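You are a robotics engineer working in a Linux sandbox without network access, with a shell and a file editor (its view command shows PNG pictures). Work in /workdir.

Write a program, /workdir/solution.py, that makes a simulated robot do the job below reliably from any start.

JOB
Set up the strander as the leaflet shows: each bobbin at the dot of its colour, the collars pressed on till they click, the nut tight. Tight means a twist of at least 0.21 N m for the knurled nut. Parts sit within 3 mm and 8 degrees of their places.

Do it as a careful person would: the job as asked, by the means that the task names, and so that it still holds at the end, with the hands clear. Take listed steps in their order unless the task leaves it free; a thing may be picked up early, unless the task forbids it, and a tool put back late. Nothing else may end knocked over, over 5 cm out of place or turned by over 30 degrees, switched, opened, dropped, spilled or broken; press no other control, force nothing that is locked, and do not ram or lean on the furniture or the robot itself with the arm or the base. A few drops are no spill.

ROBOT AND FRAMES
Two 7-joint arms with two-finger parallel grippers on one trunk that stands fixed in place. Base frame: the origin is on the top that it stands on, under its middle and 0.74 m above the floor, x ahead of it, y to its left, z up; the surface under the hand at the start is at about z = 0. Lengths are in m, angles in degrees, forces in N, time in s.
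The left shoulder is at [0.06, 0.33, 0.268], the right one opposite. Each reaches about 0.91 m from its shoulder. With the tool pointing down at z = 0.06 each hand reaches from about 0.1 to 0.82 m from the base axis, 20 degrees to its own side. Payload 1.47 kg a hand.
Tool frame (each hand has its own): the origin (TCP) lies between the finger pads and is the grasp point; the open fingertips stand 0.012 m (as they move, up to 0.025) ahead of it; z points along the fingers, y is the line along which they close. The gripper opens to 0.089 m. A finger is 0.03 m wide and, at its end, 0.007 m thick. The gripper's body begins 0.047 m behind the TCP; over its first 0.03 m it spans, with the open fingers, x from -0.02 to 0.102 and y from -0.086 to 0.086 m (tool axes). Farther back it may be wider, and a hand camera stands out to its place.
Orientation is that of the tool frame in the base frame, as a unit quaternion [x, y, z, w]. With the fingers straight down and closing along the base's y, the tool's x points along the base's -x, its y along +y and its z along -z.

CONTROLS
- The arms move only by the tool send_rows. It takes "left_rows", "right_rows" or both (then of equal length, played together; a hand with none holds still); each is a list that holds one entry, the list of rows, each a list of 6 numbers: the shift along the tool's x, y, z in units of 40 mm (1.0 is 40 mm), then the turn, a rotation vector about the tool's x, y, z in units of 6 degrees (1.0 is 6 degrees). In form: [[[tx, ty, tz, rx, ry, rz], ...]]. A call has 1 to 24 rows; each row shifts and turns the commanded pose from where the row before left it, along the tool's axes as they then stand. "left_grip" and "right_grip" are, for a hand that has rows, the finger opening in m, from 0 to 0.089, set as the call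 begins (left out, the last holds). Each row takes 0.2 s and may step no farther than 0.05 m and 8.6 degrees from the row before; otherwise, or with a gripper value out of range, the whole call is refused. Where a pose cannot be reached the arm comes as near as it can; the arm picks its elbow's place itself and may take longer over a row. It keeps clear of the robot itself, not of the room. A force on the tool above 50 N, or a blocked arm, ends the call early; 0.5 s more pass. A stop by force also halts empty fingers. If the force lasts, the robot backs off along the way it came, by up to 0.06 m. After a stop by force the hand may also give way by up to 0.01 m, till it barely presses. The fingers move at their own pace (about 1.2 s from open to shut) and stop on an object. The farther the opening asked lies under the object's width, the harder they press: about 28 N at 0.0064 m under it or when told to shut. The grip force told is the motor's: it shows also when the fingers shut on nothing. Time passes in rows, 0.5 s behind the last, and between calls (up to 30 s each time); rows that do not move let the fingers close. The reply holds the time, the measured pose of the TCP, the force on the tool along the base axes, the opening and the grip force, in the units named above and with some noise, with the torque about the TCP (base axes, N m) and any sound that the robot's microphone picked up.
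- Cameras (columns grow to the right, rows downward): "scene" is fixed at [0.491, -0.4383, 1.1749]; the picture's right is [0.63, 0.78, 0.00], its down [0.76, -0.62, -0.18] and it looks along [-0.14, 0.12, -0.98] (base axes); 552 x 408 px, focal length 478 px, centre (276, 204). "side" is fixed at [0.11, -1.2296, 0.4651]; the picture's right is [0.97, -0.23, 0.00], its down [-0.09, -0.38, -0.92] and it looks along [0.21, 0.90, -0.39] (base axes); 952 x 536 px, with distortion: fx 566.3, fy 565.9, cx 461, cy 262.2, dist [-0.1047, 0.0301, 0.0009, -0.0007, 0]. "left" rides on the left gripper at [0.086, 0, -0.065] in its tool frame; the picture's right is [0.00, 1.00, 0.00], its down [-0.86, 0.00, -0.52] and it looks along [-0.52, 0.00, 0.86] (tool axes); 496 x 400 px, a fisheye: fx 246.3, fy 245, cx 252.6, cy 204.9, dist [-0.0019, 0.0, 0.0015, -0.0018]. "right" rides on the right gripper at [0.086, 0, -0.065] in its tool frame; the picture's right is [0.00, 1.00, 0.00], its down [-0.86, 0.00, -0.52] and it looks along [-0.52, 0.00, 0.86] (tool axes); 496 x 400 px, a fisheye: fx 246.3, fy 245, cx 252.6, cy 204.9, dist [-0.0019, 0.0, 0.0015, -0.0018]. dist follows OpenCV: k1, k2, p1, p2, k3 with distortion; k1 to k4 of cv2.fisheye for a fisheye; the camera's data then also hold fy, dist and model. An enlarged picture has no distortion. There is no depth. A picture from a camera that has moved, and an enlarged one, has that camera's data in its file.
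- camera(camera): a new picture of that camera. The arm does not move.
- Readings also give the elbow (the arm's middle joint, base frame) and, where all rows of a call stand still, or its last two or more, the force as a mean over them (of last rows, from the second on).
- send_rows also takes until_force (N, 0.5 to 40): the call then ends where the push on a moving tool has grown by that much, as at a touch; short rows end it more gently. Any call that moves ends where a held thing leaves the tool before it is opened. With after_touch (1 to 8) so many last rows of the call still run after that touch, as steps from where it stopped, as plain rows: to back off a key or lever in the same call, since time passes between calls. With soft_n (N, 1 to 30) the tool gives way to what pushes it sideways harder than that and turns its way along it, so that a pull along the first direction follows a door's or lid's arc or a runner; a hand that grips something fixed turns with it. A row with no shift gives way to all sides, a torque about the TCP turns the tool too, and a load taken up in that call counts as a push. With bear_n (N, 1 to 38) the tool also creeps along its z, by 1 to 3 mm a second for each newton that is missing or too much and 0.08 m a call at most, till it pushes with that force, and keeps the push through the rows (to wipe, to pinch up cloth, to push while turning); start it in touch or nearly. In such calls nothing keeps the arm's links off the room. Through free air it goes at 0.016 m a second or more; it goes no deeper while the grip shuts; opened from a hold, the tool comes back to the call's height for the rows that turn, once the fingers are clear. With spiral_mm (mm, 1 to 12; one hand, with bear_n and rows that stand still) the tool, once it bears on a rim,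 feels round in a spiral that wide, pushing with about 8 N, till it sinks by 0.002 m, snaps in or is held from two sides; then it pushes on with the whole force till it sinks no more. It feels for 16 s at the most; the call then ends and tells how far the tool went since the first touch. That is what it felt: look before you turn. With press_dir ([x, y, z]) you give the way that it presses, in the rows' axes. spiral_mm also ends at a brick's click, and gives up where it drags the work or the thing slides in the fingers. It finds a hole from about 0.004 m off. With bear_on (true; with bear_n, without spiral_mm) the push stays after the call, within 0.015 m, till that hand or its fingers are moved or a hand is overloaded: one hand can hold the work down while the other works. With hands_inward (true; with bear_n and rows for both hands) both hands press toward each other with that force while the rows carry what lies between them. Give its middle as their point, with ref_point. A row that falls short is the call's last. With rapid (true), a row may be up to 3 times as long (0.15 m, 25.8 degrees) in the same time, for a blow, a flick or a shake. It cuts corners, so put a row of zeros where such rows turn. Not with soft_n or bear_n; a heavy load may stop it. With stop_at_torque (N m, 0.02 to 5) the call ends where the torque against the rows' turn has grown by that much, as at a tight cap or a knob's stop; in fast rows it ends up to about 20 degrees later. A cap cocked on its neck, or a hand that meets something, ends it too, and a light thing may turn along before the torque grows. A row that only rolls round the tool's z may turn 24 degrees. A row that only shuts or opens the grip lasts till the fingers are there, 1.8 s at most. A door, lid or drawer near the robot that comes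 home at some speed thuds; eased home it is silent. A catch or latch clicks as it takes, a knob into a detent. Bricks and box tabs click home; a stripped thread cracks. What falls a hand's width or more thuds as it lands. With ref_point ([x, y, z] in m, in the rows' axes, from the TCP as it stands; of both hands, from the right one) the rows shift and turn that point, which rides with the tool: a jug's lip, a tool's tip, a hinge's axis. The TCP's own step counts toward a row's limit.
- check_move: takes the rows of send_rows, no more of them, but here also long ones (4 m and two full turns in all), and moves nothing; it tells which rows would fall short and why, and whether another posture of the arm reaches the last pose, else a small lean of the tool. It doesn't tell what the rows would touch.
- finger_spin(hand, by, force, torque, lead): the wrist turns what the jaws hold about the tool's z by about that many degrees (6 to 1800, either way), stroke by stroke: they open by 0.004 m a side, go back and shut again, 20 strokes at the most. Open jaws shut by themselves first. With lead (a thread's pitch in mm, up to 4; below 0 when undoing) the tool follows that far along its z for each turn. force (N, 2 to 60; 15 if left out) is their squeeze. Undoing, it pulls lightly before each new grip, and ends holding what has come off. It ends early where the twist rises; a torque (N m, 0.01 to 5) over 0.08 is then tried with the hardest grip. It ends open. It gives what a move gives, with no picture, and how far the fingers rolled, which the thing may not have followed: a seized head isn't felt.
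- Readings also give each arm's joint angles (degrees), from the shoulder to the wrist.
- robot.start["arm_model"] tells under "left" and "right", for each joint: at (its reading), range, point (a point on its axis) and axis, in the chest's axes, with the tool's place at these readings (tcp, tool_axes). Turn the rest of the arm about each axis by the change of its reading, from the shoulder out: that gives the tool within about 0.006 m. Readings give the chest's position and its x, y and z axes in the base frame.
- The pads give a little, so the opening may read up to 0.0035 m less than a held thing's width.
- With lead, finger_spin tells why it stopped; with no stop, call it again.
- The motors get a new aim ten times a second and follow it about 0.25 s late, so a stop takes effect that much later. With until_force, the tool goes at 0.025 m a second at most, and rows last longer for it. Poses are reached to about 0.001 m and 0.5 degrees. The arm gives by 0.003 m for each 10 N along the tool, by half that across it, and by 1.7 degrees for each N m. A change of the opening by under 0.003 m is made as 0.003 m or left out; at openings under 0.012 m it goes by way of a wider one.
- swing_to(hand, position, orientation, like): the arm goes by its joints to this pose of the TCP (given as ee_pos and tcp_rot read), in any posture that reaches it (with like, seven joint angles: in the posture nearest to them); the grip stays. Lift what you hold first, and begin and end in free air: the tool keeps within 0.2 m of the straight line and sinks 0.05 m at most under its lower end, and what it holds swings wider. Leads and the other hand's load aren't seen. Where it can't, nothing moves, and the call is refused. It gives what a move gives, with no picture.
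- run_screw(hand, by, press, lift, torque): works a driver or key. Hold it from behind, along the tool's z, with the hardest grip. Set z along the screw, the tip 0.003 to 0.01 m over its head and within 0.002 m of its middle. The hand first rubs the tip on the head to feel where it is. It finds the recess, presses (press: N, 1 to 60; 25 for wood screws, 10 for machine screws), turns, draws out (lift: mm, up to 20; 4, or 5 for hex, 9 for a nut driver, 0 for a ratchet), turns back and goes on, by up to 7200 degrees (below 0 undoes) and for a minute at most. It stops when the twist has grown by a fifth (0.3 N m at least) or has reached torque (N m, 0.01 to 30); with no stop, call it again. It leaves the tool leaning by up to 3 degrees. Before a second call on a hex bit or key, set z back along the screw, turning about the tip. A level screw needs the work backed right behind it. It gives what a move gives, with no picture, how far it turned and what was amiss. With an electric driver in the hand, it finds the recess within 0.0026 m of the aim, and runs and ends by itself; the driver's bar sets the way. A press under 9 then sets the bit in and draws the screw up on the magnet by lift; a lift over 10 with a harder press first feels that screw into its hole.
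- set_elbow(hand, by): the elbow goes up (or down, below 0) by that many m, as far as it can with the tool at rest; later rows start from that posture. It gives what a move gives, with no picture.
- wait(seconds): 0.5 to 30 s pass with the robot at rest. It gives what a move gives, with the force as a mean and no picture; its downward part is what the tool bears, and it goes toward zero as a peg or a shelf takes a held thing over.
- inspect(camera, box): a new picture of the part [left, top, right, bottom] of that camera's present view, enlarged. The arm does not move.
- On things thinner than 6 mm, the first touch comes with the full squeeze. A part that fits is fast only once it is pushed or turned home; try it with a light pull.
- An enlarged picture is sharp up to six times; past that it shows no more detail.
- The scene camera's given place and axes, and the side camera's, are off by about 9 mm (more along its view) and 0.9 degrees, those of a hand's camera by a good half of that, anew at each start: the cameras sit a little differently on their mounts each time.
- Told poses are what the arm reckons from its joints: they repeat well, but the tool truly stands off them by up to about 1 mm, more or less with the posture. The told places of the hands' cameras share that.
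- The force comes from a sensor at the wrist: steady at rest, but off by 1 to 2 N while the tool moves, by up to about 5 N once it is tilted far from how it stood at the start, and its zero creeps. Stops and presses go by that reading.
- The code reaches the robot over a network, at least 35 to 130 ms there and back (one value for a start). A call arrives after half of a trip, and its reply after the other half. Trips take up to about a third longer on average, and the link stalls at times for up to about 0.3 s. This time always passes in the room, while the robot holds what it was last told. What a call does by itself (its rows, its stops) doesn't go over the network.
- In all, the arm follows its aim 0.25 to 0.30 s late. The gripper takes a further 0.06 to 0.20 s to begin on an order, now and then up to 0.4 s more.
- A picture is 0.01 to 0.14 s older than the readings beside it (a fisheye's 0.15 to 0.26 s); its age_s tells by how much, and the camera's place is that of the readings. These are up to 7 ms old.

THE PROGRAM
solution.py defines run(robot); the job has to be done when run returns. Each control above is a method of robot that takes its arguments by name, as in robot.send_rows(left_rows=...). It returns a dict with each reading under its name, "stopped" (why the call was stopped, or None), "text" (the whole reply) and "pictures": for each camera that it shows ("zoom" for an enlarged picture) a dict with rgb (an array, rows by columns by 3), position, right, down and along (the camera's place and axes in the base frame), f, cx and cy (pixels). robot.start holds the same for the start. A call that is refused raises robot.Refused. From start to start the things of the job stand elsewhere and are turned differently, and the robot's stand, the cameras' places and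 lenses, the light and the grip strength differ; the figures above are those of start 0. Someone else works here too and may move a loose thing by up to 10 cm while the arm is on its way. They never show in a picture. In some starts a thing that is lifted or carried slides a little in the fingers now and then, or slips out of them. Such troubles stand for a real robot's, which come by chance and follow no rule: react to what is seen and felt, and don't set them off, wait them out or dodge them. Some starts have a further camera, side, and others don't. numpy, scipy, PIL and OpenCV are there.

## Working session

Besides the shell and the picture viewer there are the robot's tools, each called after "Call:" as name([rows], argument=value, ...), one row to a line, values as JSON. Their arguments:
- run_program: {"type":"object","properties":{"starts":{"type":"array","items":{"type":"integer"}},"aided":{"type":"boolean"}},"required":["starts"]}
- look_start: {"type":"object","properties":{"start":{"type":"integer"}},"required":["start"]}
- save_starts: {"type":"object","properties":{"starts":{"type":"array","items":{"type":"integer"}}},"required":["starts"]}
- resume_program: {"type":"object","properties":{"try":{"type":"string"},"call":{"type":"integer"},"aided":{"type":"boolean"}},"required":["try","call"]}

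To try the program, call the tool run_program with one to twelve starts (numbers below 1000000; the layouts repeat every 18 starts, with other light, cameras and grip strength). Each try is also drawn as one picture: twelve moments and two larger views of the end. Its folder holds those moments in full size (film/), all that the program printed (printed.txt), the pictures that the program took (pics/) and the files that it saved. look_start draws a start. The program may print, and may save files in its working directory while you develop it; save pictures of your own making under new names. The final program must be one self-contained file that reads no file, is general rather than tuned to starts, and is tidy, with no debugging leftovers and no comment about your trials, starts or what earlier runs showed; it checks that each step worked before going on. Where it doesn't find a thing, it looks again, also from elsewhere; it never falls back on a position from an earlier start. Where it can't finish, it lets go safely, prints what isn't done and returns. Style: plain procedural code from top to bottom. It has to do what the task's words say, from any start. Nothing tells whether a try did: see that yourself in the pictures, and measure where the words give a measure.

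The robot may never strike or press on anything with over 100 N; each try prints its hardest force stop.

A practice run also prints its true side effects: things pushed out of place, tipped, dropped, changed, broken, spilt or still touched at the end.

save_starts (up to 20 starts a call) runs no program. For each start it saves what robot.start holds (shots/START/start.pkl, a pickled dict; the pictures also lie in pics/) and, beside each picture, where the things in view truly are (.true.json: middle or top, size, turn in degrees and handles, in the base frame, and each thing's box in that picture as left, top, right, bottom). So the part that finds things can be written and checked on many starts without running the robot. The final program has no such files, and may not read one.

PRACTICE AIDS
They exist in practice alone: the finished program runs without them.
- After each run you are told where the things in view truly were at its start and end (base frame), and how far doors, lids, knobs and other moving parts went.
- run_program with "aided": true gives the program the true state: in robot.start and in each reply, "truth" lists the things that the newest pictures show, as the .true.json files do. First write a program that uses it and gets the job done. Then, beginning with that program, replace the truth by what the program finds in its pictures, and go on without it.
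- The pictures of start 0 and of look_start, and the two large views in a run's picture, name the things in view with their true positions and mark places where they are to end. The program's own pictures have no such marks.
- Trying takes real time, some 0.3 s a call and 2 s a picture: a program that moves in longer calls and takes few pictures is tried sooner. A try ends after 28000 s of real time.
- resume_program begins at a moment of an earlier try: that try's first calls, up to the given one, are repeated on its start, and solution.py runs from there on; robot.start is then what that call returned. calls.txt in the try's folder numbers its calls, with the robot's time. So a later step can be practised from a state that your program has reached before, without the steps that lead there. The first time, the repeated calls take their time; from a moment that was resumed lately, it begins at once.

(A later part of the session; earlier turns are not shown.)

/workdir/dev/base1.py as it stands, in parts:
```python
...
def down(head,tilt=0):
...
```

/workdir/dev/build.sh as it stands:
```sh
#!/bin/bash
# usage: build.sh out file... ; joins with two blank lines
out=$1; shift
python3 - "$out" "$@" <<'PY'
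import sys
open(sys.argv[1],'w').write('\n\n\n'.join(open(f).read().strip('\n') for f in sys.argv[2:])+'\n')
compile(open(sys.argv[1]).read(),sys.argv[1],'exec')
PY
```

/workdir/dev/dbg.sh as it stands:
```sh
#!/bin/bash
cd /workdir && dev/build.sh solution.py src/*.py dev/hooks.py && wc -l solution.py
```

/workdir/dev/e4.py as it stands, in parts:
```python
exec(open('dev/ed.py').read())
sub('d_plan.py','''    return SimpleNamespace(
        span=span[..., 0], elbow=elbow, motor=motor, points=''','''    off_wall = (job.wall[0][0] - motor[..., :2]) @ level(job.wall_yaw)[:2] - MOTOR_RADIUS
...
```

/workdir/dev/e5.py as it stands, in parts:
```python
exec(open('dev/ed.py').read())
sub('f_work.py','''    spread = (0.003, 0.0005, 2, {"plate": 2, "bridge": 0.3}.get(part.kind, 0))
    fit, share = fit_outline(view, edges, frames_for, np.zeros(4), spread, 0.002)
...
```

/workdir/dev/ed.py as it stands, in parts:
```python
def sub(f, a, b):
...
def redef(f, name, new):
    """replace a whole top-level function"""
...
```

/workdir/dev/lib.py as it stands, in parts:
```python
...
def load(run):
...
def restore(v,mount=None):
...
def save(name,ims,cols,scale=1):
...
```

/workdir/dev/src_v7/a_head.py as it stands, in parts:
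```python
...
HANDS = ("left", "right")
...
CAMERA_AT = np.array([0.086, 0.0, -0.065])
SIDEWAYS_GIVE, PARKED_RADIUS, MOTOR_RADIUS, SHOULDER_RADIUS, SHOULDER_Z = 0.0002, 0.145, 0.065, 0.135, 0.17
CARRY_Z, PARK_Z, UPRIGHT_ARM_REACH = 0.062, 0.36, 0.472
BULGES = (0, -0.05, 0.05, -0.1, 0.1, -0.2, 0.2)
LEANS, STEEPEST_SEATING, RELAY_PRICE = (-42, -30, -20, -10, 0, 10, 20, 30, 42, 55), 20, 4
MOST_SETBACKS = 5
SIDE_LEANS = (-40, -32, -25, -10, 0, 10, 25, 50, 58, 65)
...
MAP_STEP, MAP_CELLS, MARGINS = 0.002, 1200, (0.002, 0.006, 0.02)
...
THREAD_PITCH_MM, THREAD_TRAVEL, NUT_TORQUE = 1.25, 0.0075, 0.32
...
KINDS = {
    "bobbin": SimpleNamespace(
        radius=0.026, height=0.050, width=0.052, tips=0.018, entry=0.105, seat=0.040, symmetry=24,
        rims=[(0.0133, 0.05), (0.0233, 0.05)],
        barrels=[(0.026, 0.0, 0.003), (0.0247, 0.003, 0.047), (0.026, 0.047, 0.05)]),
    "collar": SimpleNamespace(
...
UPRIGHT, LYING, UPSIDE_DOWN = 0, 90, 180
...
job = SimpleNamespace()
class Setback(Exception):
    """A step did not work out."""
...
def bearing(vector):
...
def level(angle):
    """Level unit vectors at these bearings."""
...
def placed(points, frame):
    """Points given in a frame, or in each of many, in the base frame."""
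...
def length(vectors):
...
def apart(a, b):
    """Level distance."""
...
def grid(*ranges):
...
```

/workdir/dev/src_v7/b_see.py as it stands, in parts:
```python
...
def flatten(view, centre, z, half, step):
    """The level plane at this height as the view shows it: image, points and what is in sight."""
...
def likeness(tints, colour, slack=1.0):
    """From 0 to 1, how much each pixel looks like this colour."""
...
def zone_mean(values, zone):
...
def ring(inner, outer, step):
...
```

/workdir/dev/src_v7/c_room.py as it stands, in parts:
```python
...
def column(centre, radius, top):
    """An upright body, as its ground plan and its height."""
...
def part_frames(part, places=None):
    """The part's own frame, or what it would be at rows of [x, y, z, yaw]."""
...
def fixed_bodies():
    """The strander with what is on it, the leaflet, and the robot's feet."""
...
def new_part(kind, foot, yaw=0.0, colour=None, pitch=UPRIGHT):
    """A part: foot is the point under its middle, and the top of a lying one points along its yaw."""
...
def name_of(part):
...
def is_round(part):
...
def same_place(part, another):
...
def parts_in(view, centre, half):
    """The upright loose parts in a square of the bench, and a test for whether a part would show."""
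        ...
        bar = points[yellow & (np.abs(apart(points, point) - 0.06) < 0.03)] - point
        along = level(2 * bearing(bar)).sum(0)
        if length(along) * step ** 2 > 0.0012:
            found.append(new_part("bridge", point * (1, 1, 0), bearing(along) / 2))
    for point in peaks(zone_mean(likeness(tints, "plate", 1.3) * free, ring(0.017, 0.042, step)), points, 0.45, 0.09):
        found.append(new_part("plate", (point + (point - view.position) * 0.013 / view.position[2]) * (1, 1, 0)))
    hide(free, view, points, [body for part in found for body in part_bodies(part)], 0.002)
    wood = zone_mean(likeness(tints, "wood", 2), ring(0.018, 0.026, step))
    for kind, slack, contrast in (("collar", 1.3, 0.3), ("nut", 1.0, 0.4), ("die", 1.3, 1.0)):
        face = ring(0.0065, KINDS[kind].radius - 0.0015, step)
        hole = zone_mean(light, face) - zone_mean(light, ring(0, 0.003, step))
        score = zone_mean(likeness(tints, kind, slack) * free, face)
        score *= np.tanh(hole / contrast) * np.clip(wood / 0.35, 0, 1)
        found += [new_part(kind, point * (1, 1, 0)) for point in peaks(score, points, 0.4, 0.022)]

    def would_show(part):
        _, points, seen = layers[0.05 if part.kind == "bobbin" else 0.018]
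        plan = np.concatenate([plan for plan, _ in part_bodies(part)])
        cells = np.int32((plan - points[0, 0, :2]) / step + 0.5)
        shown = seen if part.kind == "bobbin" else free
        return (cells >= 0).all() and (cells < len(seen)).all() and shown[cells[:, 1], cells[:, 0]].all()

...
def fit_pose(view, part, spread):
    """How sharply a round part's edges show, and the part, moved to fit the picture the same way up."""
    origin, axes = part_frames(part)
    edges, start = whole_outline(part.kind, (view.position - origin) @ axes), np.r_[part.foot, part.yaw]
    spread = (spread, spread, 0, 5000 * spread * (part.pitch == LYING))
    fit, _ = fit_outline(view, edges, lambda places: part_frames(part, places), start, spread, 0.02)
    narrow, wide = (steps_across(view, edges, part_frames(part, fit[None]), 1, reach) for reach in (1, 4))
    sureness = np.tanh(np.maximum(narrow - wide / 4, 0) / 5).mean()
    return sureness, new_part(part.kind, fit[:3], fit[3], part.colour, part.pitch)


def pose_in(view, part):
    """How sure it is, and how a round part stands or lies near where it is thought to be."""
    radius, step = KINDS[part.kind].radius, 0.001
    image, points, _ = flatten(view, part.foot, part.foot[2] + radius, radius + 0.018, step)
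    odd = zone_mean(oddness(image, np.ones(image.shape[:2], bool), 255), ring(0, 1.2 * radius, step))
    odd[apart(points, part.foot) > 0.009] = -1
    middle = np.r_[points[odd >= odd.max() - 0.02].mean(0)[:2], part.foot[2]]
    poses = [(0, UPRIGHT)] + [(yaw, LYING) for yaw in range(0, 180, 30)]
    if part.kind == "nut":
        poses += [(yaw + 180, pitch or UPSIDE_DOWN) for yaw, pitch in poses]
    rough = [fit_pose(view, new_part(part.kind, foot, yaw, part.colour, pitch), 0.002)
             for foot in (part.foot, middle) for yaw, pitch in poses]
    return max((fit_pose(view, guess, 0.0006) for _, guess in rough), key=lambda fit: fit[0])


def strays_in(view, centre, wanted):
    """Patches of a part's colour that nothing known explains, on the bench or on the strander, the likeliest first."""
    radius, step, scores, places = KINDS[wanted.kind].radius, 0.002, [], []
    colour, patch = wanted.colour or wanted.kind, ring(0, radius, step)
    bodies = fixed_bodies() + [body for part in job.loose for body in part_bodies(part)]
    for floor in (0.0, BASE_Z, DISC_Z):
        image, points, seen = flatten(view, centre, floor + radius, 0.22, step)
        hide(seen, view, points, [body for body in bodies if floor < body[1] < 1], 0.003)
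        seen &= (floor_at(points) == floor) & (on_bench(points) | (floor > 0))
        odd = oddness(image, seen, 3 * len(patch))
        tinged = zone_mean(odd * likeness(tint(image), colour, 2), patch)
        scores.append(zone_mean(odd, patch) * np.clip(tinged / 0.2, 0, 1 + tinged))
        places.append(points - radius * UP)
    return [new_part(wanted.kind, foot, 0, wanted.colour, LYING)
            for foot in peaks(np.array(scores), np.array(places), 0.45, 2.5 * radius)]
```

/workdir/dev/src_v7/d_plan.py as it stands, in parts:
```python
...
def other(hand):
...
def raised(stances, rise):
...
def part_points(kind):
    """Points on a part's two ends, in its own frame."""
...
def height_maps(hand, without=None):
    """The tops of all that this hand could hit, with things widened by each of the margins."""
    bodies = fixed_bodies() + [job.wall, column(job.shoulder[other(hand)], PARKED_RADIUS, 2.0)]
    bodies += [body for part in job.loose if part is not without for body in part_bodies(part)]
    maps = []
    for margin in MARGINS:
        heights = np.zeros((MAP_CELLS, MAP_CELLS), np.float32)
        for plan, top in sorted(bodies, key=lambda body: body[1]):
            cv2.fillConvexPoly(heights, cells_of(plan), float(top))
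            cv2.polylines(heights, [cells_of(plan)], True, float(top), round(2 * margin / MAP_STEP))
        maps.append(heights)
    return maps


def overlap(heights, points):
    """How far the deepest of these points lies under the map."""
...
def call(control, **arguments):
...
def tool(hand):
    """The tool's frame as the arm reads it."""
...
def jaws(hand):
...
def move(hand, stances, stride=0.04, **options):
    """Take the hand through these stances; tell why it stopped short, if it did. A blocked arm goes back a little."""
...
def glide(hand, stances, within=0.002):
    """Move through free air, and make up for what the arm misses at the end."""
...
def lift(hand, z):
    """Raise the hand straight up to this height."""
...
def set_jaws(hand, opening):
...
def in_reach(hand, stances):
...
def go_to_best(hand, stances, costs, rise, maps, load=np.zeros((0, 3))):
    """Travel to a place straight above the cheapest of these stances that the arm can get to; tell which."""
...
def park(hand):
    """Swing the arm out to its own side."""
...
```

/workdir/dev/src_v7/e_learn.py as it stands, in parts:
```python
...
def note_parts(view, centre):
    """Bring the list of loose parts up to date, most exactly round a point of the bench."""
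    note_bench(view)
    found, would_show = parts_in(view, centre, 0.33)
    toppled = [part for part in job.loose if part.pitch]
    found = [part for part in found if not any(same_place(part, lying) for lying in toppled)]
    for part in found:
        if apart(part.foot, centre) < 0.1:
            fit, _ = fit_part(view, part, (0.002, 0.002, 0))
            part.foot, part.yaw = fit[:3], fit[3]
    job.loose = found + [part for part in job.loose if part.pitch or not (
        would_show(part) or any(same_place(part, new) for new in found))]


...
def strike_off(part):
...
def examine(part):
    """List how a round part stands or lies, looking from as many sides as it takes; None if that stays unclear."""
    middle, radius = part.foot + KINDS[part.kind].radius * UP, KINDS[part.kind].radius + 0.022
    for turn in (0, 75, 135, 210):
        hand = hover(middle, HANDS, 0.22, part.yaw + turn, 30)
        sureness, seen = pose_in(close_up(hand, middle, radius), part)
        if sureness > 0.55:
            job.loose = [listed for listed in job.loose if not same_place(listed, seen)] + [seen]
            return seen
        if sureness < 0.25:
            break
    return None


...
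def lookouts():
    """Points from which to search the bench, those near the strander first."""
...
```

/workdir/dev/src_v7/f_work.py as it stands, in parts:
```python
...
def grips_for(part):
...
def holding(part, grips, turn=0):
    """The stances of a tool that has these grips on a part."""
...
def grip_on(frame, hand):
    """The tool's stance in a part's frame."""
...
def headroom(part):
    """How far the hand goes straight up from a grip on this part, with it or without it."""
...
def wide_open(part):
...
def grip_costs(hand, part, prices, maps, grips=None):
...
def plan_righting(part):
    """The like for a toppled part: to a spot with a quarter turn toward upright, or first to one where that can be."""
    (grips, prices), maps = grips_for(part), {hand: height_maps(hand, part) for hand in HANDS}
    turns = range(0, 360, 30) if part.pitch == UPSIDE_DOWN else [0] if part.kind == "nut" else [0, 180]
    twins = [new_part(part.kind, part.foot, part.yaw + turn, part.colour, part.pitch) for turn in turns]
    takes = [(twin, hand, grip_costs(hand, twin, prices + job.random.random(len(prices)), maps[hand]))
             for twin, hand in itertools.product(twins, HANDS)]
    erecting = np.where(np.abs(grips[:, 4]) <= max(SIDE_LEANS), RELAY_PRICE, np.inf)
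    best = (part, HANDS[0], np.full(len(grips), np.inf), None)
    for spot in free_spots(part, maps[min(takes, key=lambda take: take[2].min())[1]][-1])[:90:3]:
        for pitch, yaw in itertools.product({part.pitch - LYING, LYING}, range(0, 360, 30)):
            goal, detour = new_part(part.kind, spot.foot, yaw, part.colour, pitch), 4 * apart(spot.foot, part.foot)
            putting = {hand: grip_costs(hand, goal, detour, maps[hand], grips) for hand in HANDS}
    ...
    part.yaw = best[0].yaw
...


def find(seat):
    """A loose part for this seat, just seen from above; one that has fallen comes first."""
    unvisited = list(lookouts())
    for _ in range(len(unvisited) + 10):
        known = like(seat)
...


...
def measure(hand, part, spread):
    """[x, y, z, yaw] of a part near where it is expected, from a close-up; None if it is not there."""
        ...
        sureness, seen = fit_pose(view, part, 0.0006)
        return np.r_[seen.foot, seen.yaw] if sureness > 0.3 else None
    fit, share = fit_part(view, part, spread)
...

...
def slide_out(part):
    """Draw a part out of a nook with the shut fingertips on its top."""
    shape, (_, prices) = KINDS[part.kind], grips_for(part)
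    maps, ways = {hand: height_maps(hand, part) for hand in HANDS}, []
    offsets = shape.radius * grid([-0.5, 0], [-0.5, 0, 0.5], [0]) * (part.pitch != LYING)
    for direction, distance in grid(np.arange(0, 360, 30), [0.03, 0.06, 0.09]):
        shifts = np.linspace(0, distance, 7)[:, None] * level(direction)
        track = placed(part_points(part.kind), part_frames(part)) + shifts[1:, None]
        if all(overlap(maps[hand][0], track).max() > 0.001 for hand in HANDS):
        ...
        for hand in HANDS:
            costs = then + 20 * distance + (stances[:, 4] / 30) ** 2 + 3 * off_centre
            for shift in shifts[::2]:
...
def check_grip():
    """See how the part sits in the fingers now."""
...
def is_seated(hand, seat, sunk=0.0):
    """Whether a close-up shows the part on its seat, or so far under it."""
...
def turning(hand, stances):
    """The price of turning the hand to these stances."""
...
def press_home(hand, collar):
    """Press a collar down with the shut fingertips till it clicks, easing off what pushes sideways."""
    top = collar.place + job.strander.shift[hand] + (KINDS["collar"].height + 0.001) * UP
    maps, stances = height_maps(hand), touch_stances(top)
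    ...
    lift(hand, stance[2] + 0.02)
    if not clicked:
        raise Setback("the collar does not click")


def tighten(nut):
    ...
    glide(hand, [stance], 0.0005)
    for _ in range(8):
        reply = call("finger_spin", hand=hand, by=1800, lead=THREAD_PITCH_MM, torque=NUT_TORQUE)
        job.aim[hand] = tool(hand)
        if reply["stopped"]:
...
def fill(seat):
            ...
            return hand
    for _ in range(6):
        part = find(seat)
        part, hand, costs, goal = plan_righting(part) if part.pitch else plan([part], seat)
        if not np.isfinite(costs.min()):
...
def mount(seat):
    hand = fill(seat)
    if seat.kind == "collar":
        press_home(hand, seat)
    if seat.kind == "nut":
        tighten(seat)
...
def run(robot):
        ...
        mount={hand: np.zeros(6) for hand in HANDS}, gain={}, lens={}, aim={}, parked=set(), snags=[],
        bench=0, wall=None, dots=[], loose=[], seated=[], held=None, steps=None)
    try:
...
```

```bash
cd /workdir; cat > /tmp/e1.py <<'E'
exec(open('/workdir/dev/ed.py').read())
# --- grain
sub('c_room.py', '''    sureness = np.tanh(np.maximum(narrow - wide / 4, 0) / 5).mean()
''', '''    grain = np.median(length(cv2.GaussianBlur(view.image[2:] - view.image[:-2], (0, 0), 1)))
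    sureness = np.tanh(np.maximum(narrow - wide / 4 - grain, 0) / 5).mean()
''')
sub('e_learn.py', 'if sureness > 0.55:', 'if sureness > 0.51:')
sub('e_learn.py', 'if sureness < 0.25:', 'if sureness < 0.17:')
sub('f_work.py', 'if sureness > 0.3 else None', 'if sureness > 0.25 else None')
# --- glare on the die
sub('c_room.py', '''    for kind, slack, contrast in (("collar", 1.3, 0.3), ("nut", 1.0, 0.4), ("die", 1.3, 1.0)):
        face = ring(0.0065, KINDS[kind].radius - 0.0015, step)
        hole = zone_mean(light, face) - zone_mean(light, ring(0, 0.003, step))
        score = zone_mean(likeness(tints, kind, slack) * free, face)
        score *= np.tanh(hole / contrast) * np.clip(wood / 0.35, 0, 1)
''', '''    steel = np.maximum(likeness(tints, "die", 1.3), np.clip((tints[..., 2] - 150) / 30, 0, 1))
    for kind, colour, contrast in (("collar", likeness(tints, "collar", 1.3), 0.3),
                                   ("nut", likeness(tints, "nut"), 0.4), ("die", steel, 1.0)):
        face = ring(0.0065, KINDS[kind].radius - 0.0015, step)
        hole = zone_mean(light, face) - zone_mean(light, ring(0, 0.003, step))
        score = zone_mean(colour * free, face) * np.tanh(hole / contrast) * np.clip(wood / 0.35, 0, 1)
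''')
E
python3 /tmp/e1.py; cat dev/t17.py; grep -nE "look_at|picture .* camera|strays|pose_in|find " runs/033_start219/trace.txt | tail -60 | cut -c1-200
```

```text
exec(open('/workdir/dev/lib.py').read())
LAY=pickle.load(open('dev/lay.pkl','rb'));ref=pickle.load(open('dev/str.pkl','rb'))
_peaks=peaks;SC={}
def peaks(score,points,least,spacing):
    for p in _peaks(score,points,least,spacing):
        SC['last'].append(float(score[(points==p).all(-1)][0]));yield p
stat={};lines=[];crops=[]
for n in sorted(int(d[6:]) for d in glob.glob("shots/*"))[int(sys.argv[1])::2]:
    d=f'shots/{n}';s=pickle.load(open(d+'/start.pkl','rb'))
    job.gain={};job.mount={};job.seated=[];job.bench=0
    cams=('scene',)+HANDS
    job.gain={c:balance(c,s['pictures'][c]) for c in cams}
    V=[as_view(c,s['pictures'][c]) for c in cams]
    F=[strander_in(v) for v in V];sc,c,yaw=max(F,key=lambda f:f[0]);job.strander=SimpleNamespace(centre=c,yaw=yaw)
    ok=find_leaflet(V)
    for v in V: note_bench(v)
    w=(wall_body()[0][0]-c[:2])@level(job.wall_yaw)[:2]
    T=LAY[n%18];msg='' if ok and sc>0.17 else f' (score {sc:.2f} leaflet {ok})'
    for v in V[1:]:
        SC['last']=[];found,ws=parts_in(v,v.position,0.45)
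        for p,sc_ in zip(found,SC['last']):
            m=[apart(t['centre'],p.foot) for t in T if t['name'].split()[-1]==p.kind and (not p.colour or t['name'].startswith(p.colour))]
            stat.setdefault((p.colour or p.kind,min(m)<0.03),[]).append(sc_)
            if min(m)>0.03: msg+=f' FALSE {name_of(p)} {sc_:.2f}';crops.append(flatten(v,p.foot,KINDS[p.kind].height,.05,.001)[0])
        for t in T:
            p=new_part(t['name'].split()[-1],np.array(t['centre'])*(1,1,0),t['yaw'])
            if ws(p) and not any(f.kind==p.kind and apart(f.foot,p.foot)<0.03 for f in found): msg+=f" MISS {t['name'][:12]} {apart(p.foot,v.position):.2f}";crops.append(flatten(v,p.foot,KINDS[p.kind].height,.05,.001)[0])
    lines.append(f"{n}:w{w:.2f}{msg}")
print(' | '.join(l for l in lines if ' ' in l))
for k,v in sorted(stat.items()): print(k,len(v),np.percentile(v,[0,10,50,100]).round(2))
save('m%s.png'%sys.argv[1],crops,12)
238: 308.6   picture 28 camera left
239: 308.6 look_at (array([0.4985, 0.534 , 0.    ]), 13)
240: 308.6 find ('green bobbin', array([0.499 , 0.5337, 0.    ]), 0)
279: 350.3   picture 32 camera left
280: 350.3 look_at (array([0.1909, 0.5947, 0.    ]), 12)
281: 350.3 find ('brown bobbin', array([0.189 , 0.5945, 0.    ]), 0)
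322: 392.2   picture 36 camera left
323: 392.2 look_at (array([0.3394, 0.4807, 0.    ]), 11)
324: 392.2 find ('white bobbin', array([0.3393, 0.4813, 0.    ]), 0)
363: 434.1   picture 40 camera left
364: 434.1 look_at (array([ 0.3005, -0.054 ,  0.    ]), 10)
365: 434.1 find ('collar', array([ 0.2993, -0.058 ,  0.    ]), 0)
421: 495.4   picture 44 camera left
422: 495.4 look_at (array([ 0.1745, -0.027 ,  0.    ]), 9)
423: 495.4 find ('collar', array([ 0.1719, -0.0244,  0.    ]), 0)
476: 546.1   picture 48 camera left
477: 546.1 look_at (array([0.2615, 0.0345, 0.    ]), 8)
478: 546.1 find ('collar', array([0.2623, 0.0349, 0.    ]), 0)
538: 622.7   picture 52 camera right
539: 622.7 look_at (array([ 0.5195, -0.0345,  0.    ]), 7)
540: 622.7 find ('collar', array([ 0.5229, -0.0343,  0.    ]), 0)
597: 696.7   picture 56 camera left
598: 696.7 look_at (array([0.335, 0.054, 0.   ]), 6)
599: 696.7 find ('collar', array([0.3297, 0.0542, 0.    ]), 0)
647: 741.4   picture 60 camera left
648: 741.4 look_at (array([0.2239, 0.1597, 0.    ]), 5)
649: 741.4 find ('collar', array([0.2234, 0.158 , 0.    ]), 0)
696: 785.8   picture 64 camera left
697: 785.8 look_at (array([0.4576, 0.057 , 0.    ]), 3)
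698: 785.8 find ('plate', array([0.4632, 0.0574, 0.    ]), 0)
754: 888.3   picture 68 camera left
755: 888.3 look_at (array([ 0.5522, -0.1212,  0.    ]), 2)
756: 888.3 find ('nut', array([ 0.552 , -0.1219,  0.    ]), 0)
820:1133.9   picture 73 camera right
821:1133.9 look_at (array([ 0.11 , -0.135,  0.   ]), 1)
822:1133.9 find ('bridge', array([ 0.1067, -0.1365,  0.    ]), 0)
872:1202.7   picture 77 camera left
873:1202.7 look_at (array([0.4442, 0.5007, 0.    ]), 0)
874:1202.7 strays_in ('die', [[0.26, 0.369, 0.012]])
880:1209.8 pose_in ('die', 'sure 0.40', array([0.2621, 0.3757, 0.012 ]), 90, 34, 'TRUE', [])
887:1220.7 pose_in ('die', 'sure 0.53', array([0.2632, 0.3657, 0.012 ]), 90, 28, 'TRUE', [])
893:1228.7 pose_in ('die', 'sure 0.55', array([0.2635, 0.366 , 0.012 ]), 90, 28, 'TRUE', [])
900:1240.1 pose_in ('die', 'sure 0.51', array([0.2595, 0.368 , 0.012 ]), 90, 23, 'TRUE', [])
908:1253.3 pose_in ('die', 'sure 0.47', array([0.2615, 0.3646, 0.012 ]), 90, 29, 'TRUE', [])
914:1260.0 pose_in ('die', 'sure 0.48', array([0.2617, 0.3649, 0.012 ]), 90, 29, 'TRUE', [])
924:1279.0 pose_in ('die', 'sure 0.59', array([0.2636, 0.3629, 0.012 ]), 90, 86, 'TRUE', [])
925:1279.0 find ('die', array([0.2636, 0.3629, 0.012 ]), 90)
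947:1305.1 pose_in ('die', 'sure 0.55', array([0.2583, 0.3677, 0.012 ]), 90, 90, 'TRUE', [])
948:1305.1 find ('die', array([0.2583, 0.3677, 0.012 ]), 90)
974:1333.0 pose_in ('die', 'sure 0.56', array([0.2628, 0.3658, 0.012 ]), 90, 28, 'TRUE', [])
975:1333.0 find ('die', array([0.2628, 0.3658, 0.012 ]), 90)
993:1351.5 pose_in ('die', 'sure 0.51', array([0.2613, 0.3643, 0.012 ]), 90, 116, 'TRUE', [])
1001:1363.6 pose_in ('die', 'sure 0.58', array([0.2584, 0.3677, 0.012 ]), 90, 90, 'TRUE', [])
1002:1363.6 find ('die', array([0.2584, 0.3677, 0.012 ]), 90)
1027:1391.6 pose_in ('die', 'sure 0.60', array([0.2621, 0.3655, 0.012 ]), 90, 28, 'TRUE', [])
1028:1391.6 find ('die', array([0.2621, 0.3655, 0.012 ]), 90)
1047:1412.5 pose_in ('die', 'sure 0.48', array([0.2641, 0.3706, 0.012 ]), 0, 0, 'TRUE', [])
1055:1425.1 pose_in ('die', 'sure 0.54', array([0.2584, 0.368 , 0.012 ]), 90, 91, 'TRUE', [])
1061:1432.7 pose_in ('die', 'sure 0.56', array([0.2584, 0.3678, 0.012 ]), 90, 89, 'TRUE', [])
1062:1432.7 find ('die', array([0.2584, 0.3678, 0.012 ]), 90)
```

```bash
cd /workdir; cat > dev/t26.py <<'E'
# parts_in on logged overviews: misses and false finds of the die
exec(open('/workdir/dev/lib.py').read())
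from multiprocessing import Pool
LAY=pickle.load(open('dev/lay.pkl','rb'))
def work(run):
    V=load(run);out=[];crops=[];n=int(run.split('start')[1]);tot=0
    die=[t for t in LAY[n%18] if 'closing' in t['name']][0]['centre']
    for i,v in enumerate(V):
        if 'look_at' not in v['by']: continue
        view=restore(v)
        if any(p.kind=='bridge' for p in job.seated): continue
        found,ws=parts_in(view,view.position+0.2*view.axes[:,2],0.33)
        p=new_part('die',np.array(die)*(1,1,0));tot+=bool(ws(p))
        if ws(p) and not any(f.kind=='die' and apart(f.foot,die)<0.11 for f in found): out.append(f'MISS{i}');crops.append(flatten(view,p.foot,.02,.05,.001)[0])
        for f in found:
            if f.kind=='die' and apart(f.foot,die)>0.02: out.append(f'FALSE{i}');crops.append(flatten(view,f.foot,.02,.05,.001)[0])
    return run,tot,out,crops
runs=[d.split('/')[-1] for d in sorted(glob.glob('/workdir/runs/033*')+glob.glob('/workdir/runs/024*')+glob.glob('/workdir/runs/026*')) if os.path.exists(d+'/log.pkl')]
with Pool(2) as p: R=p.map(work,runs,1)
for r in R: print(r[:3])
save('m.png',sum([r[3] for r in R],[])[:96],12)
E
OMP_NUM_THREADS=1 timeout 570 python3 dev/t26.py 2>&1 | tail -40
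```

```text
('024_start1', 0, ['FALSE18', 'FALSE36', 'FALSE68', 'FALSE76', 'FALSE80'])
('024_start10', 5, [])
('024_start11', 9, [])
('024_start13', 7, ['FALSE23', 'FALSE24', 'FALSE27'])
('024_start14', 4, ['FALSE18'])
('024_start16', 2, [])
('024_start17', 3, [])
('024_start3', 6, [])
('024_start4', 17, [])
('024_start6', 9, [])
('024_start8', 2, [])
('024_start9', 5, [])
('033_start112', 6, [])
('033_start115', 3, [])
('033_start123', 5, [])
('033_start217', 4, [])
('033_start219', 4, [])
('033_start222', 5, [])
('033_start224', 2, ['FALSE41', 'FALSE41'])
('033_start225', 5, ['FALSE42'])
('033_start226', 7, [])
('033_start227', 9, [])
('033_start229', 6, ['FALSE28'])
('033_start230', 2, [])
```

View /workdir/pics/m.png

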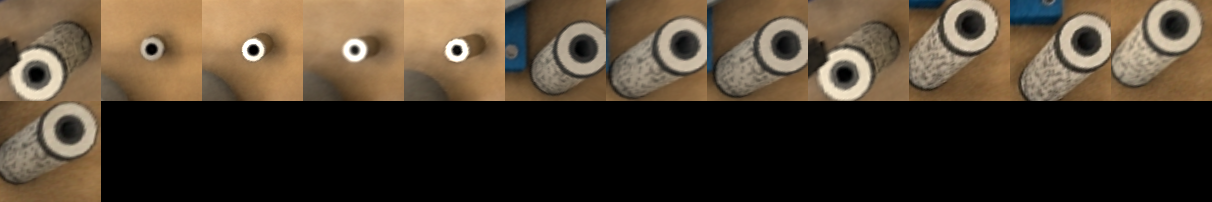

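```bash
cd /workdir; cat > /tmp/e2.py <<'E'
exec(open('/workdir/dev/ed.py').read())
# --- where a part was last seen
sub('e_learn.py', '''    job.loose = found + [part for part in job.loose if part.pitch or not (
        would_show(part) or any(same_place(part, new) for new in found))]
''', '''    unseen = [part for part in job.loose if part.pitch or not any(same_place(part, new) for new in found)]
    job.vanished += [part for part in unseen if not part.pitch and would_show(part)]
    job.loose = found + [part for part in unseen if part.pitch or not would_show(part)]
''')
sub('f_work.py', '''    unvisited = list(lookouts())
''', '''    last_seen = [part.foot for part in job.vanished[::-1] if name_of(part) == name_of(seat)]
    unvisited = last_seen[:3] + list(lookouts())
''')
sub('f_work.py', "loose=[], seated=[]", "loose=[], vanished=[], seated=[]")
# --- overhang
sub('a_head.py', '''SIDEWAYS_GIVE, PARKED_RADIUS, MOTOR_RADIUS, SHOULDER_RADIUS, SHOULDER_Z = 0.0002, 0.145, 0.065, 0.135, 0.17
''', '''SIDEWAYS_GIVE, PARKED_RADIUS, MOTOR_RADIUS = 0.0002, 0.145, 0.065
OVERHANG_RADIUS, SHOULDER_RADIUS, SHOULDER_Z = 0.078, 0.135, 0.17
''')
sub('d_plan.py', '''    bodies = fixed_bodies() + [job.wall, column(job.shoulder[other(hand)], PARKED_RADIUS, 2.0)]
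''', '''    bodies = fixed_bodies() + [job.wall, column(job.shoulder[hand], OVERHANG_RADIUS, SHOULDER_Z),
                               column(job.shoulder[other(hand)], PARKED_RADIUS, 2.0)]
''')
redef('f_work.py', 'take', '''
def grasp(hand, part, stance):
    """Go straight down to a stance and shut the fingers on the part."""
    width = KINDS[part.kind].width
    if move(hand, [stance], 0.005, until_force=6):
        raise Setback(f"the fingers met something beside the {name_of(part)}")
    set_jaws(hand, width - 0.008)
    if abs(jaws(hand) - width) > 0.0035:
        set_jaws(hand, wide_open(part))
        raise Setback(f"the fingers missed the {name_of(part)}")


def hold(hand, part, foot):
    """Note that a hand holds a part that it has centred between its fingers."""
    position, axes = tool(hand)
    part.foot = foot + axes[:, 1] * ((position - foot) @ axes[:, 1]) * (1, 1, 0)
    job.held = SimpleNamespace(hand=hand, part=part, grip=grip_on(part_frames(part), hand))


def take(hand, part, costs):
    """Pick a part off the bench by the cheapest grip that the arm can get to, drawing it from under the arm's base."""
    rise, maps = headroom(part), height_maps(hand, part)
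    park(other(hand))
    set_jaws(hand, wide_open(part))
    grips, _ = grips_for(part)
    grip = grips[go_to_best(hand, holding(part, grips), costs, rise, maps)]
    fit = measure(hand, part, (0.002, 0.002, 0))
    if fit is None or apart(fit, part.foot) > 0.006:
        raise Setback(f"the {name_of(part)} is not where it was")
    turn = part.yaw - fit[3] if part.kind == "plate" else 0
    part.foot, part.yaw = fit[:3], fit[3]
    stance = holding(part, grip, turn)
    glide(hand, [raised(stance, rise)], 0.001)
    if not in_reach(hand, np.linspace(raised(stance, rise), stance, 4)):
        raise Setback(f"the {hand} hand does not reach down to the {name_of(part)}")
    grasp(hand, part, stance)
    strike_off(part)
    hold(hand, part, part.foot)
    points = placed(part_points(part.kind), part_frames(part))
    if apart(points, job.shoulder[hand]).min() < OVERHANG_RADIUS + MARGINS[-1]:
        shifts = grid(*[np.arange(-0.06, 0.061, 0.005)] * 2, [0.008])
        shift = shifts[(length(shifts) + 5 * np.maximum(overlap(maps[-1], points + shifts[:, None]), 0)).argmin()]
        glide(hand, [raised(stance, shift[2]), stance + np.r_[shift, 0, 0]])
    lift(hand, stance[2] + rise)
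    if not is_round(part):
        check_grip()
''')
# --- the way round of parts whose ends look alike
sub('c_room.py', '''    poses = [(0, UPRIGHT)] + [(yaw, LYING) for yaw in range(0, 180, 30)]
    if part.kind == "nut":
        poses += [(yaw + 180, pitch or UPSIDE_DOWN) for yaw, pitch in poses]
''', '''    poses = [(0, UPRIGHT if part.pitch == LYING else part.pitch)]
    poses += [(part.yaw + turn, LYING) for turn in range(-90, 90, 30)]
    if part.kind == "nut":
        poses += [(yaw + 180, UPSIDE_DOWN - pitch) for yaw, pitch in poses]
''')
sub('c_room.py', '''    """How sure it is, and how a round part stands or lies near where it is thought to be."""
''', '''    """How sure it is, and how a round part stands or lies near where it is thought to be.

    Only the nut shows which end is its top; any other part is taken to point the way that it was thought to.
    """
''')
sub('c_room.py', '''    """Patches of a part's colour that nothing known explains, on the bench or on the strander, the likeliest first."""
''', '''    """Patches of a part's colour that nothing known explains, on the bench or on the strander, the likeliest first.

    Each is told as a part that has toppled away from the centre.
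    """
''')
sub('c_room.py', 'new_part(wanted.kind, foot, 0, wanted.colour, LYING)', 'new_part(wanted.kind, foot, bearing(foot - centre), wanted.colour, LYING)')
sub('f_work.py', '''    turns = range(0, 360, 30) if part.pitch == UPSIDE_DOWN else [0] if part.kind == "nut" else [0, 180]
''', '''    turns = range(0, 360, 30) if part.pitch == UPSIDE_DOWN else [0]
''')
E
python3 /tmp/e2.py; grep -n "def examine" -A14 src/e_learn.py
```

```text
136:def examine(part):
137-    """List how a round part stands or lies, looking from as many sides as it takes; None if that stays unclear."""
138-    middle, radius = part.foot + KINDS[part.kind].radius * UP, KINDS[part.kind].radius + 0.022
139-    for turn in (0, 75, 135, 210):
140-        hand = hover(middle, HANDS, 0.22, part.yaw + turn, 30)
141-        sureness, seen = pose_in(close_up(hand, middle, radius), part)
142-        if sureness > 0.51:
143-            job.loose = [listed for listed in job.loose if not same_place(listed, seen)] + [seen]
144-            return seen
145-        if sureness < 0.17:
146-            break
147-    return None
148-
149-
150-def search(wanted, point):
```

```bash
cd /workdir; cat > /tmp/e3.py <<'E'
exec(open('/workdir/dev/ed.py').read())
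redef('f_work.py', 'hold', '''
def hold(hand, part):
    """Note that a hand holds a part that it has centred between its fingers."""
    position, axes = tool(hand)
    part.foot = part.foot + axes[:, 1] * ((position - part.foot) @ axes[:, 1]) * (1, 1, 0)
    job.held = SimpleNamespace(hand=hand, part=part, grip=grip_on(part_frames(part), hand))
''')
sub('f_work.py', 'hold(hand, part, part.foot)', 'hold(hand, part)')
sub('f_work.py', '''    """Press a collar down with the shut fingertips till it clicks, easing off what pushes sideways."""
''', '''    """Press a collar down with the shut fingertips, easing off what pushes sideways; tell if it clicked."""
''')
sub('f_work.py', '''    if not clicked:
        raise Setback("the collar does not click")
''', '''    return clicked
''')
redef('f_work.py', 'tighten', '''
def reach_for(seat, dearest):
    """Bring an open hand over the part on a seat; tell the hand and its stance for a grip of at most this price."""
    (grips, prices), rise = grips_for(seat), headroom(seat)
    prices = np.where(prices <= dearest, prices, np.inf)
    maps = {hand: height_maps(hand) for hand in HANDS}
    costs = {hand: grip_costs(hand, seat, prices, maps[hand]) for hand in HANDS}
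    hand = min(HANDS, key=lambda hand: costs[hand].min() + (hand in job.parked))
    seat.foot = seat.place + job.strander.shift[hand]
    stances = holding(seat, grips)
    park(other(hand))
    set_jaws(hand, wide_open(seat))
    return hand, stances[go_to_best(hand, stances, costs[hand] + turning(hand, stances), rise, maps[hand])]


def pull_at(collar):
    """Try a collar that did not click with a light pull; one that comes off is taken to be upside down."""
    hand, stance = reach_for(collar, 5)
    glide(hand, [raised(stance, 0.02)], 0.001)
    grasp(hand, collar, stance)
    hold(hand, new_part("collar", collar.foot, stance[3], pitch=UPSIDE_DOWN))
    fast = "force" in (move(hand, [raised(stance, 0.008)], 0.001, until_force=5, soft_n=2) or "")
    if fast:
        set_jaws(hand, wide_open(collar))
        job.held = None
    lift(hand, stance[2] + headroom(collar))
    if not fast:
        raise Setback("the collar does not click this way up")


def tighten(nut):
    """Run the nut down its thread till the twist has risen."""
    hand, stance = reach_for(nut, 0)
    glide(hand, [stance], 0.0005)
    for _ in range(8):
        reply = call("finger_spin", hand=hand, by=1800, lead=THREAD_PITCH_MM, torque=NUT_TORQUE)
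        job.aim[hand] = tool(hand)
        if reply["stopped"]:
            break
    lift(hand, stance[2] + headroom(nut))
    if "torque asked" not in (reply["stopped"] or "") or not is_seated(hand, nut, THREAD_TRAVEL):
        raise Setback("the nut is not tight")
    nut.foot[2] -= THREAD_TRAVEL
''')
sub('f_work.py', '''    if seat.kind == "collar":
        press_home(hand, seat)
''', '''    if seat.kind == "collar" and not press_home(hand, seat):
        pull_at(seat)
''')
sub('f_work.py', '''    for _ in range(6):
        part = find(seat)
''', '''    for _ in range(8):
        part = find(seat)
''')
sub('a_head.py', 'MOST_SETBACKS = 5', 'MOST_SETBACKS = 8')
sub('f_work.py', '''    """Draw a part out of a nook with the shut fingertips on its top."""
''', '''    """Draw a part out of a nook with the shut fingertips on its top; a lying one best lengthwise, lest it roll."""
''')
sub('f_work.py', '''    for direction, distance in grid(np.arange(0, 360, 30), [0.03, 0.06, 0.09]):
        shifts = np.linspace(0, distance, 7)[:, None] * level(direction)
''', '''    for turn, distance in grid(np.arange(0, 360, 30), [0.03, 0.06, 0.09]):
        direction, rolling = part.yaw + turn, (part.pitch == LYING) * abs(level(turn)[1])
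        shifts = np.linspace(0, distance, 7)[:, None] * level(direction)
''')
sub('f_work.py', "costs = then + 20 * distance + (stances", "costs = then + 20 * distance + 8 * rolling + (stances")
E
python3 /tmp/e3.py; awk 'length>120{print FILENAME": "FNR}' src/*.py; cat dev/mock.py | head -120
```

```text
"""kinematic stand-in: real planning and motion code, perception and contact stubbed"""
exec(open('/workdir/dev/kin.py').read())
W=pickle.load(open('/workdir/dev/worlds.pkl','rb'))
def ik(h,q,g,ga,its=3):
    for it in range(its):
        p,R,P,A=fk(h,q)
        e=np.r_[g-p,0.3*Rotation.from_matrix(ga@R.T).as_rotvec()]
        J=np.r_[np.cross(A,p-P).T,0.3*A.T]
        q=q+np.degrees(J.T@np.linalg.solve(J@J.T+1e-4*np.eye(6),e))
    return q
class Mock:
    class Refused(Exception): pass
    def __init__(s,start):
        s.start=start;s.q={h:np.array(start[h+'_joint angles'],float) for h in HANDS};s.w={h:0.089 for h in HANDS}
        s.aim={h:(np.array(start[h+'_ee_pos']),Rotation.from_quat(start[h+'_tcp_rot']).as_matrix()) for h in HANDS}
        s.t=0;s.gap=[];s.tag='start'
        s.g0={h:s.wallgap(h) for h in HANDS}
    def wallgap(s,h):
        p,R,P,A=fk(h,s.q[h]); m=P[3]+np.sign(job.shoulder[h][1])*A[3]*0.082
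        return 0.467-(m-job.strander.centre)@level(job.wall_yaw)-0.045
    def reply(s,**k):
        r=dict(time_s=s.t,stopped=None,text='')
        for h in HANDS:
            r.update({h+'_ee_pos':s.aim[h][0],h+'_tcp_rot':Rotation.from_matrix(s.aim[h][1]).as_quat(),h+'_grip_width':s.w[h],
                      h+'_joint angles':s.q[h],h+'_elbow':fk(h,s.q[h])[2][3],h+'_ft_force':np.zeros(3)})
        return r|k
    def send_rows(s,**k):
        h='left' if 'left_rows' in k else 'right'
        if h+'_grip' in k: s.w[h]=k[h+'_grip']+(0.008 if sys._getframe(4).f_code.co_name=='take' and k[h+'_grip']<s.w[h] and sys._getframe(4).f_locals.get('stance') is not None else 0)
        for row in k[h+'_rows'][0]:
            if not any(row): continue
            p,R=s.aim[h];s.aim[h]=(p+R@np.array(row[:3])*0.04,R@Rotation.from_rotvec(np.array(row[3:])*6,degrees=True).as_matrix())
            s.q[h]=ik(h,s.q[h],*s.aim[h],2);s.t+=0.2;s.gap.append((s.wallgap(h),h,s.tag,s.q[h].round()))
        return s.reply(text='snap')
    def check_move(s,**k): return dict(text='')
    def wait(s,**k): return s.reply()
    def set_elbow(s,hand,by):
        for _ in range(150):
            q=s.q[hand];p,R,P,A=fk(hand,q)
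            if length(P[3]-arm_shape(hand,stance_of(s.aim[hand])).elbow)<0.042: break
            J=np.r_[np.cross(A,p-P).T,0.3*A.T];n=np.linalg.svd(J)[2][-1]
            up=np.cross(A[:3],P[3]-P[:3])[:,2]@n[:3]
            s.q[hand]=ik(hand,q+3*n*np.sign(up),*s.aim[hand],1)
        return s.reply()
    def swing_to(s,hand,position,orientation,like):
        s.aim[hand]=(np.array(position),Rotation.from_quat(orientation).as_matrix());s.q[hand]=ik(hand,np.array(like,float),*s.aim[hand],20);return s.reply()
    def finger_spin(s,**k): return s.reply(stopped='torque asked')
take_picture=lambda *a:None
def note_parts(view,centre): job.loose=[copy.copy(p) for p in job.loose]
def measure(hand,part,spread): return np.r_[part.foot,part.yaw]
def check_grip(): pass
examine=lambda p:None
def is_seated(hand,seat,sunk=0): return not (seat.setbacks and sys._getframe(1).f_code.co_name=='<genexpr>')
def lower(hand,home,force=5):
    b=stance_of(job.aim[hand]);b[2]=home[2];move(hand,[b]);return 0
def prepare():
    for hand in HANDS: job.aim[hand]=tool(hand)
    for hand in sorted(HANDS, key=lambda hand: apart(job.shoulder[hand], job.strander.centre)):
        park(other(hand));n=0
        for twist, distance, slant, sideways in CALIBRATION_VIEWS:
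            maps = height_maps(hand)
            stances = look_stances(job.strander.centre + DISC_Z * UP, distance, slant)
            stances[:, :3] += sideways * level(stances[:, 3] + 90)
            costs = look_costs(hand, stances, maps) + np.abs(wrap(stances[:, 3] - bearing(job.strander.centre - job.shoulder[hand])) - twist) / 20
            try: go_to_best(hand, stances, costs, 0, maps);n+=1
            except Setback: pass
        if n<6: print('  views',hand,n)
    job.steps=seats_by_step()
_mount=mount
def mount(seat):
    job.robot.tag=name_of(seat);return _mount(seat)
def go(n,wall=None,tweak=None):
    global spindles_by_colour
    world=copy.deepcopy(W[n%18]);[vars(p).update(pitch=0,place=None,setbacks=0) for p in world['loose']]
    vars(job).update(world);job.strander.shift={h:np.zeros(3) for h in HANDS}
    if wall: job.wall=block(job.strander.centre,job.wall_yaw,(wall,2),(-2,2),2.0)
    spindles_by_colour=lambda:dict(zip(BOBBIN_COLOURS,np.random.default_rng(n).permutation(6)))
    r=Mock(pickle.load(open(f'/workdir/shots/{n}/start.pkl','rb')))
    vars(job).update(robot=r,mishaps=(Setback,),readings=r.reply(),random=np.random.default_rng(0),aim={},parked=set(),snags=[],seated=[],held=None,steps=None)
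    t0=time.time()
    try: prepare();assemble();[park(h) for h in HANDS]
    except Setback as e: print('  GAVE UP',r.tag,e)
    g=min(r.gap,key=lambda g:g[0]-min(r.g0[g[1]],0)*(g[2]=='start'))
    print(n,n%18,'wall',wall,'start gap %.3f'%min(r.g0.values()),'least %.3f'%g[0],g[1:],'%.0fs'%(time.time()-t0),flush=True)
if __name__=='__main__':
    for a in sys.argv[1:]:
        n,*w=a.split(':');go(int(n),float(w[0]) if w else None)
```

```bash
cd /workdir; sed -i "s/co_name=='take' and/co_name=='grasp' and/; s/snags=\[\],seated=\[\],held=None,steps=None)/snags=[],vanished=[],seated=[],held=None,steps=None)/" dev/mock.py; (OMP_NUM_THREADS=1 python3 dev/mock.py 0 1 2 3 4 5 6 7 8 > /tmp/m0.txt 2>&1 & OMP_NUM_THREADS=1 python3 dev/mock.py 9 10 11 12 13 14 15 16 17 > /tmp/m1.txt 2>&1; wait); cut -c1-200 /tmp/m0.txt /tmp/m1.txt; grep -n "state" runs/033_start227/trace.txt | tail -12; python3 - <<'E'
import pickle
s=pickle.load(open('/workdir/dev/resume227.pkl','rb'));print(s['t'],[[ (p.kind,p.setbacks) for p in st] for st in s['steps']])
E
sed -n '1160,1166p' runs/033_start227/calls.txt
```

```text
0 0 wall None start gap 0.592 least 0.434 ('left', 'start', array([ 32.,  52.,  50.,  56., -22.,  73., -51.])) 19s
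1 1 wall None start gap 0.602 least 0.435 ('left', 'start', array([ 32.,  52.,  50.,  56., -21.,  73., -51.])) 17s
2 2 wall None start gap 0.644 least 0.466 ('left', 'collar', array([ 33.,  34.,  33.,  73., -18.,  78., -10.])) 18s
3 3 wall None start gap 0.572 least 0.454 ('right', 'start', array([  37.,   45.,   44.,   75.,  -31.,   72., -113.])) 16s
4 4 wall None start gap 0.603 least 0.428 ('left', 'collar', array([ 14.,  40.,  38.,  91., -28.,  59., -47.])) 19s
5 5 wall None start gap 0.647 least 0.422 ('left', 'plate', array([ 36.,  56.,  23.,  68., -22.,  60.,  21.])) 19s
6 6 wall None start gap 0.604 least 0.435 ('left', 'die', array([ 23.,  40.,  21.,  96., -18.,  47.,  12.])) 18s
7 7 wall None start gap 0.643 least 0.457 ('left', 'collar', array([ 49.,  52.,  15.,  75., -15.,  55.,   7.])) 19s
8 8 wall None start gap 0.640 least 0.438 ('left', 'plate', array([ 32.,  43.,  20.,  91., -18.,  49.,  26.])) 17s
9 9 wall None start gap 0.589 least 0.441 ('left', 'nut', array([37., 46., -1., 83.,  1., 51.,  1.])) 18s
10 10 wall None start gap 0.669 least 0.444 ('left', 'collar', array([ 19.,  36.,  24., 105., -21.,  43.,   3.])) 19s
11 11 wall None start gap 0.614 least 0.434 ('left', 'start', array([ 32.,  52.,  50.,  56., -22.,  73., -51.])) 16s
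12 12 wall None start gap 0.566 least 0.435 ('left', 'start', array([ 32.,  52.,  49.,  56., -21.,  72., -52.])) 17s
13 13 wall None start gap 0.568 least 0.409 ('right', 'green bobbin', array([ 30.,  56.,  15.,  64., -14.,  61.,  -7.])) 18s
14 14 wall None start gap 0.647 least 0.460 ('left', 'collar', array([ 28.,  33.,  26., 111., -22.,  41.,  21.])) 17s
15 15 wall None start gap 0.168 least 0.029 ('right', 'start', array([-20.,  14.,  36.,  80.,  -8.,  89., 121.])) 18s
16 16 wall None start gap 0.590 least 0.453 ('right', 'start', array([  36.,   45.,   45.,   75.,  -32.,   72., -113.])) 19s
17 17 wall None start gap 0.648 least 0.433 ('left', 'plate', array([ 40.,  54.,  22.,  71., -21.,  58.,   6.])) 15s
408: 528.3 ---- state 7 collar
470: 606.2 ---- state 8 collar
522: 656.3 ---- state 9 collar
577: 706.9 ---- state 10 collar
635: 758.4 ---- state 11 collar
683: 803.3 ---- state 12 collar
794: 926.1 ---- state 13 collar
1110:1314.3 ---- state 14 collar
1168:1380.5 ---- state 15 collar
1296:1513.3 ---- state 16 collar
1320:1532.0 ---- state 17 collar
1344:1550.5 ---- state 18 collar
1513.3 [[], [('collar', 3)], [('plate', 0)], [('nut', 0)], [('bridge', 0)], [('die', 0)]]
1160 1510.5 s send_rows
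1161 1511.7 s send_rows
1162 1512.5 s send_rows
1163 1513.3 s send_rows
1164 1513.5 s check_move
1165 1514.5 s send_rows
1166 1515.9 s send_rows
```

```bash
cd /workdir; cp dev/resume227.pkl dev/resume.pkl; dev/dbg.sh
```

```text
1864 solution.py
```

Call:
resume_program(try="033_start227", call=1163, aided=true)

```text
start 227: the program ran to its end; ended at 2142 s after 392 calls; force stops 0; side effects: none; picture: runs/042_start227/film.png
truly, at the start (base frame, m): red core bobbin middle [0.421, -0.109, 0.025], turned 103.0 degrees; blue core bobbin middle [0.189, 0.035, 0.025], turned 75.0 degrees; yellow core bobbin middle [0.402, 0.025, 0.025], turned 111.0 degrees; green core bobbin middle [0.338, 0.118, 0.025], turned 165.0 degrees; brown core bobbin middle [0.256, 0.15, 0.025], turned -152.0 degrees; white core bobbin middle [0.316, -0.064, 0.025], turned 167.0 degrees; lay plate middle [0.529, -0.53, 0.009], turned 77.0 degrees; die bridge middle [0.061, -0.591, 0.008], turned -102.0 degrees; closing die middle [0.422, -0.389, 0.011], turned 135.0 degrees; locking collar middle [0.2, -0.382, 0.008], turned 11.0 degrees; locking collar middle [0.338, -0.543, 0.008], turned -155.0 degrees; locking collar middle [0.216, -0.476, 0.008], turned -163.0 degrees; locking collar middle [0.304, -0.471, 0.008], turned -71.0 degrees; locking collar middle [0.366, -0.427, 0.008], turned -137.0 degrees; locking collar middle [0.312, -0.595, 0.008], turned -99.0 degrees; knurled nut middle [0.429, -0.576, 0.011], turned 180.0 degrees
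truly, at the end (base frame, m): red core bobbin middle [0.237, -0.25, 0.065], turned 88.0 degrees; blue core bobbin middle [0.281, -0.326, 0.065], turned 89.0 degrees; yellow core bobbin middle [0.369, -0.326, 0.065], turned 111.0 degrees; green core bobbin middle [0.413, -0.25, 0.065], turned 166.0 degrees; brown core bobbin middle [0.369, -0.174, 0.065], turned -152.0 degrees; white core bobbin middle [0.282, -0.174, 0.065], turned -88.0 degrees; lay plate middle [0.325, -0.25, 0.134], turned 90.0 degrees; die bridge middle [0.324, -0.25, 0.193], turned -90.0 degrees; closing die middle [0.324, -0.25, 0.203], turned 136.0 degrees; locking collar middle [0.369, -0.174, 0.099], turned 161.0 degrees; locking collar middle [0.281, -0.326, 0.099], turned -139.0 degrees; locking collar middle [0.369, -0.326, 0.099], turned -180.0 degrees; locking collar middle [0.237, -0.25, 0.099], turned -56.0 degrees; locking collar middle [0.413, -0.25, 0.099], turned -137.0 degrees; locking collar middle [0.281, -0.174, 0.099], turned -71.0 degrees; knurled nut middle [0.325, -0.25, 0.153], turned 161.0 degrees
Trying again: the collar does not click this way up.
The strander is set up.
real 562 s, robot 2142 s
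```

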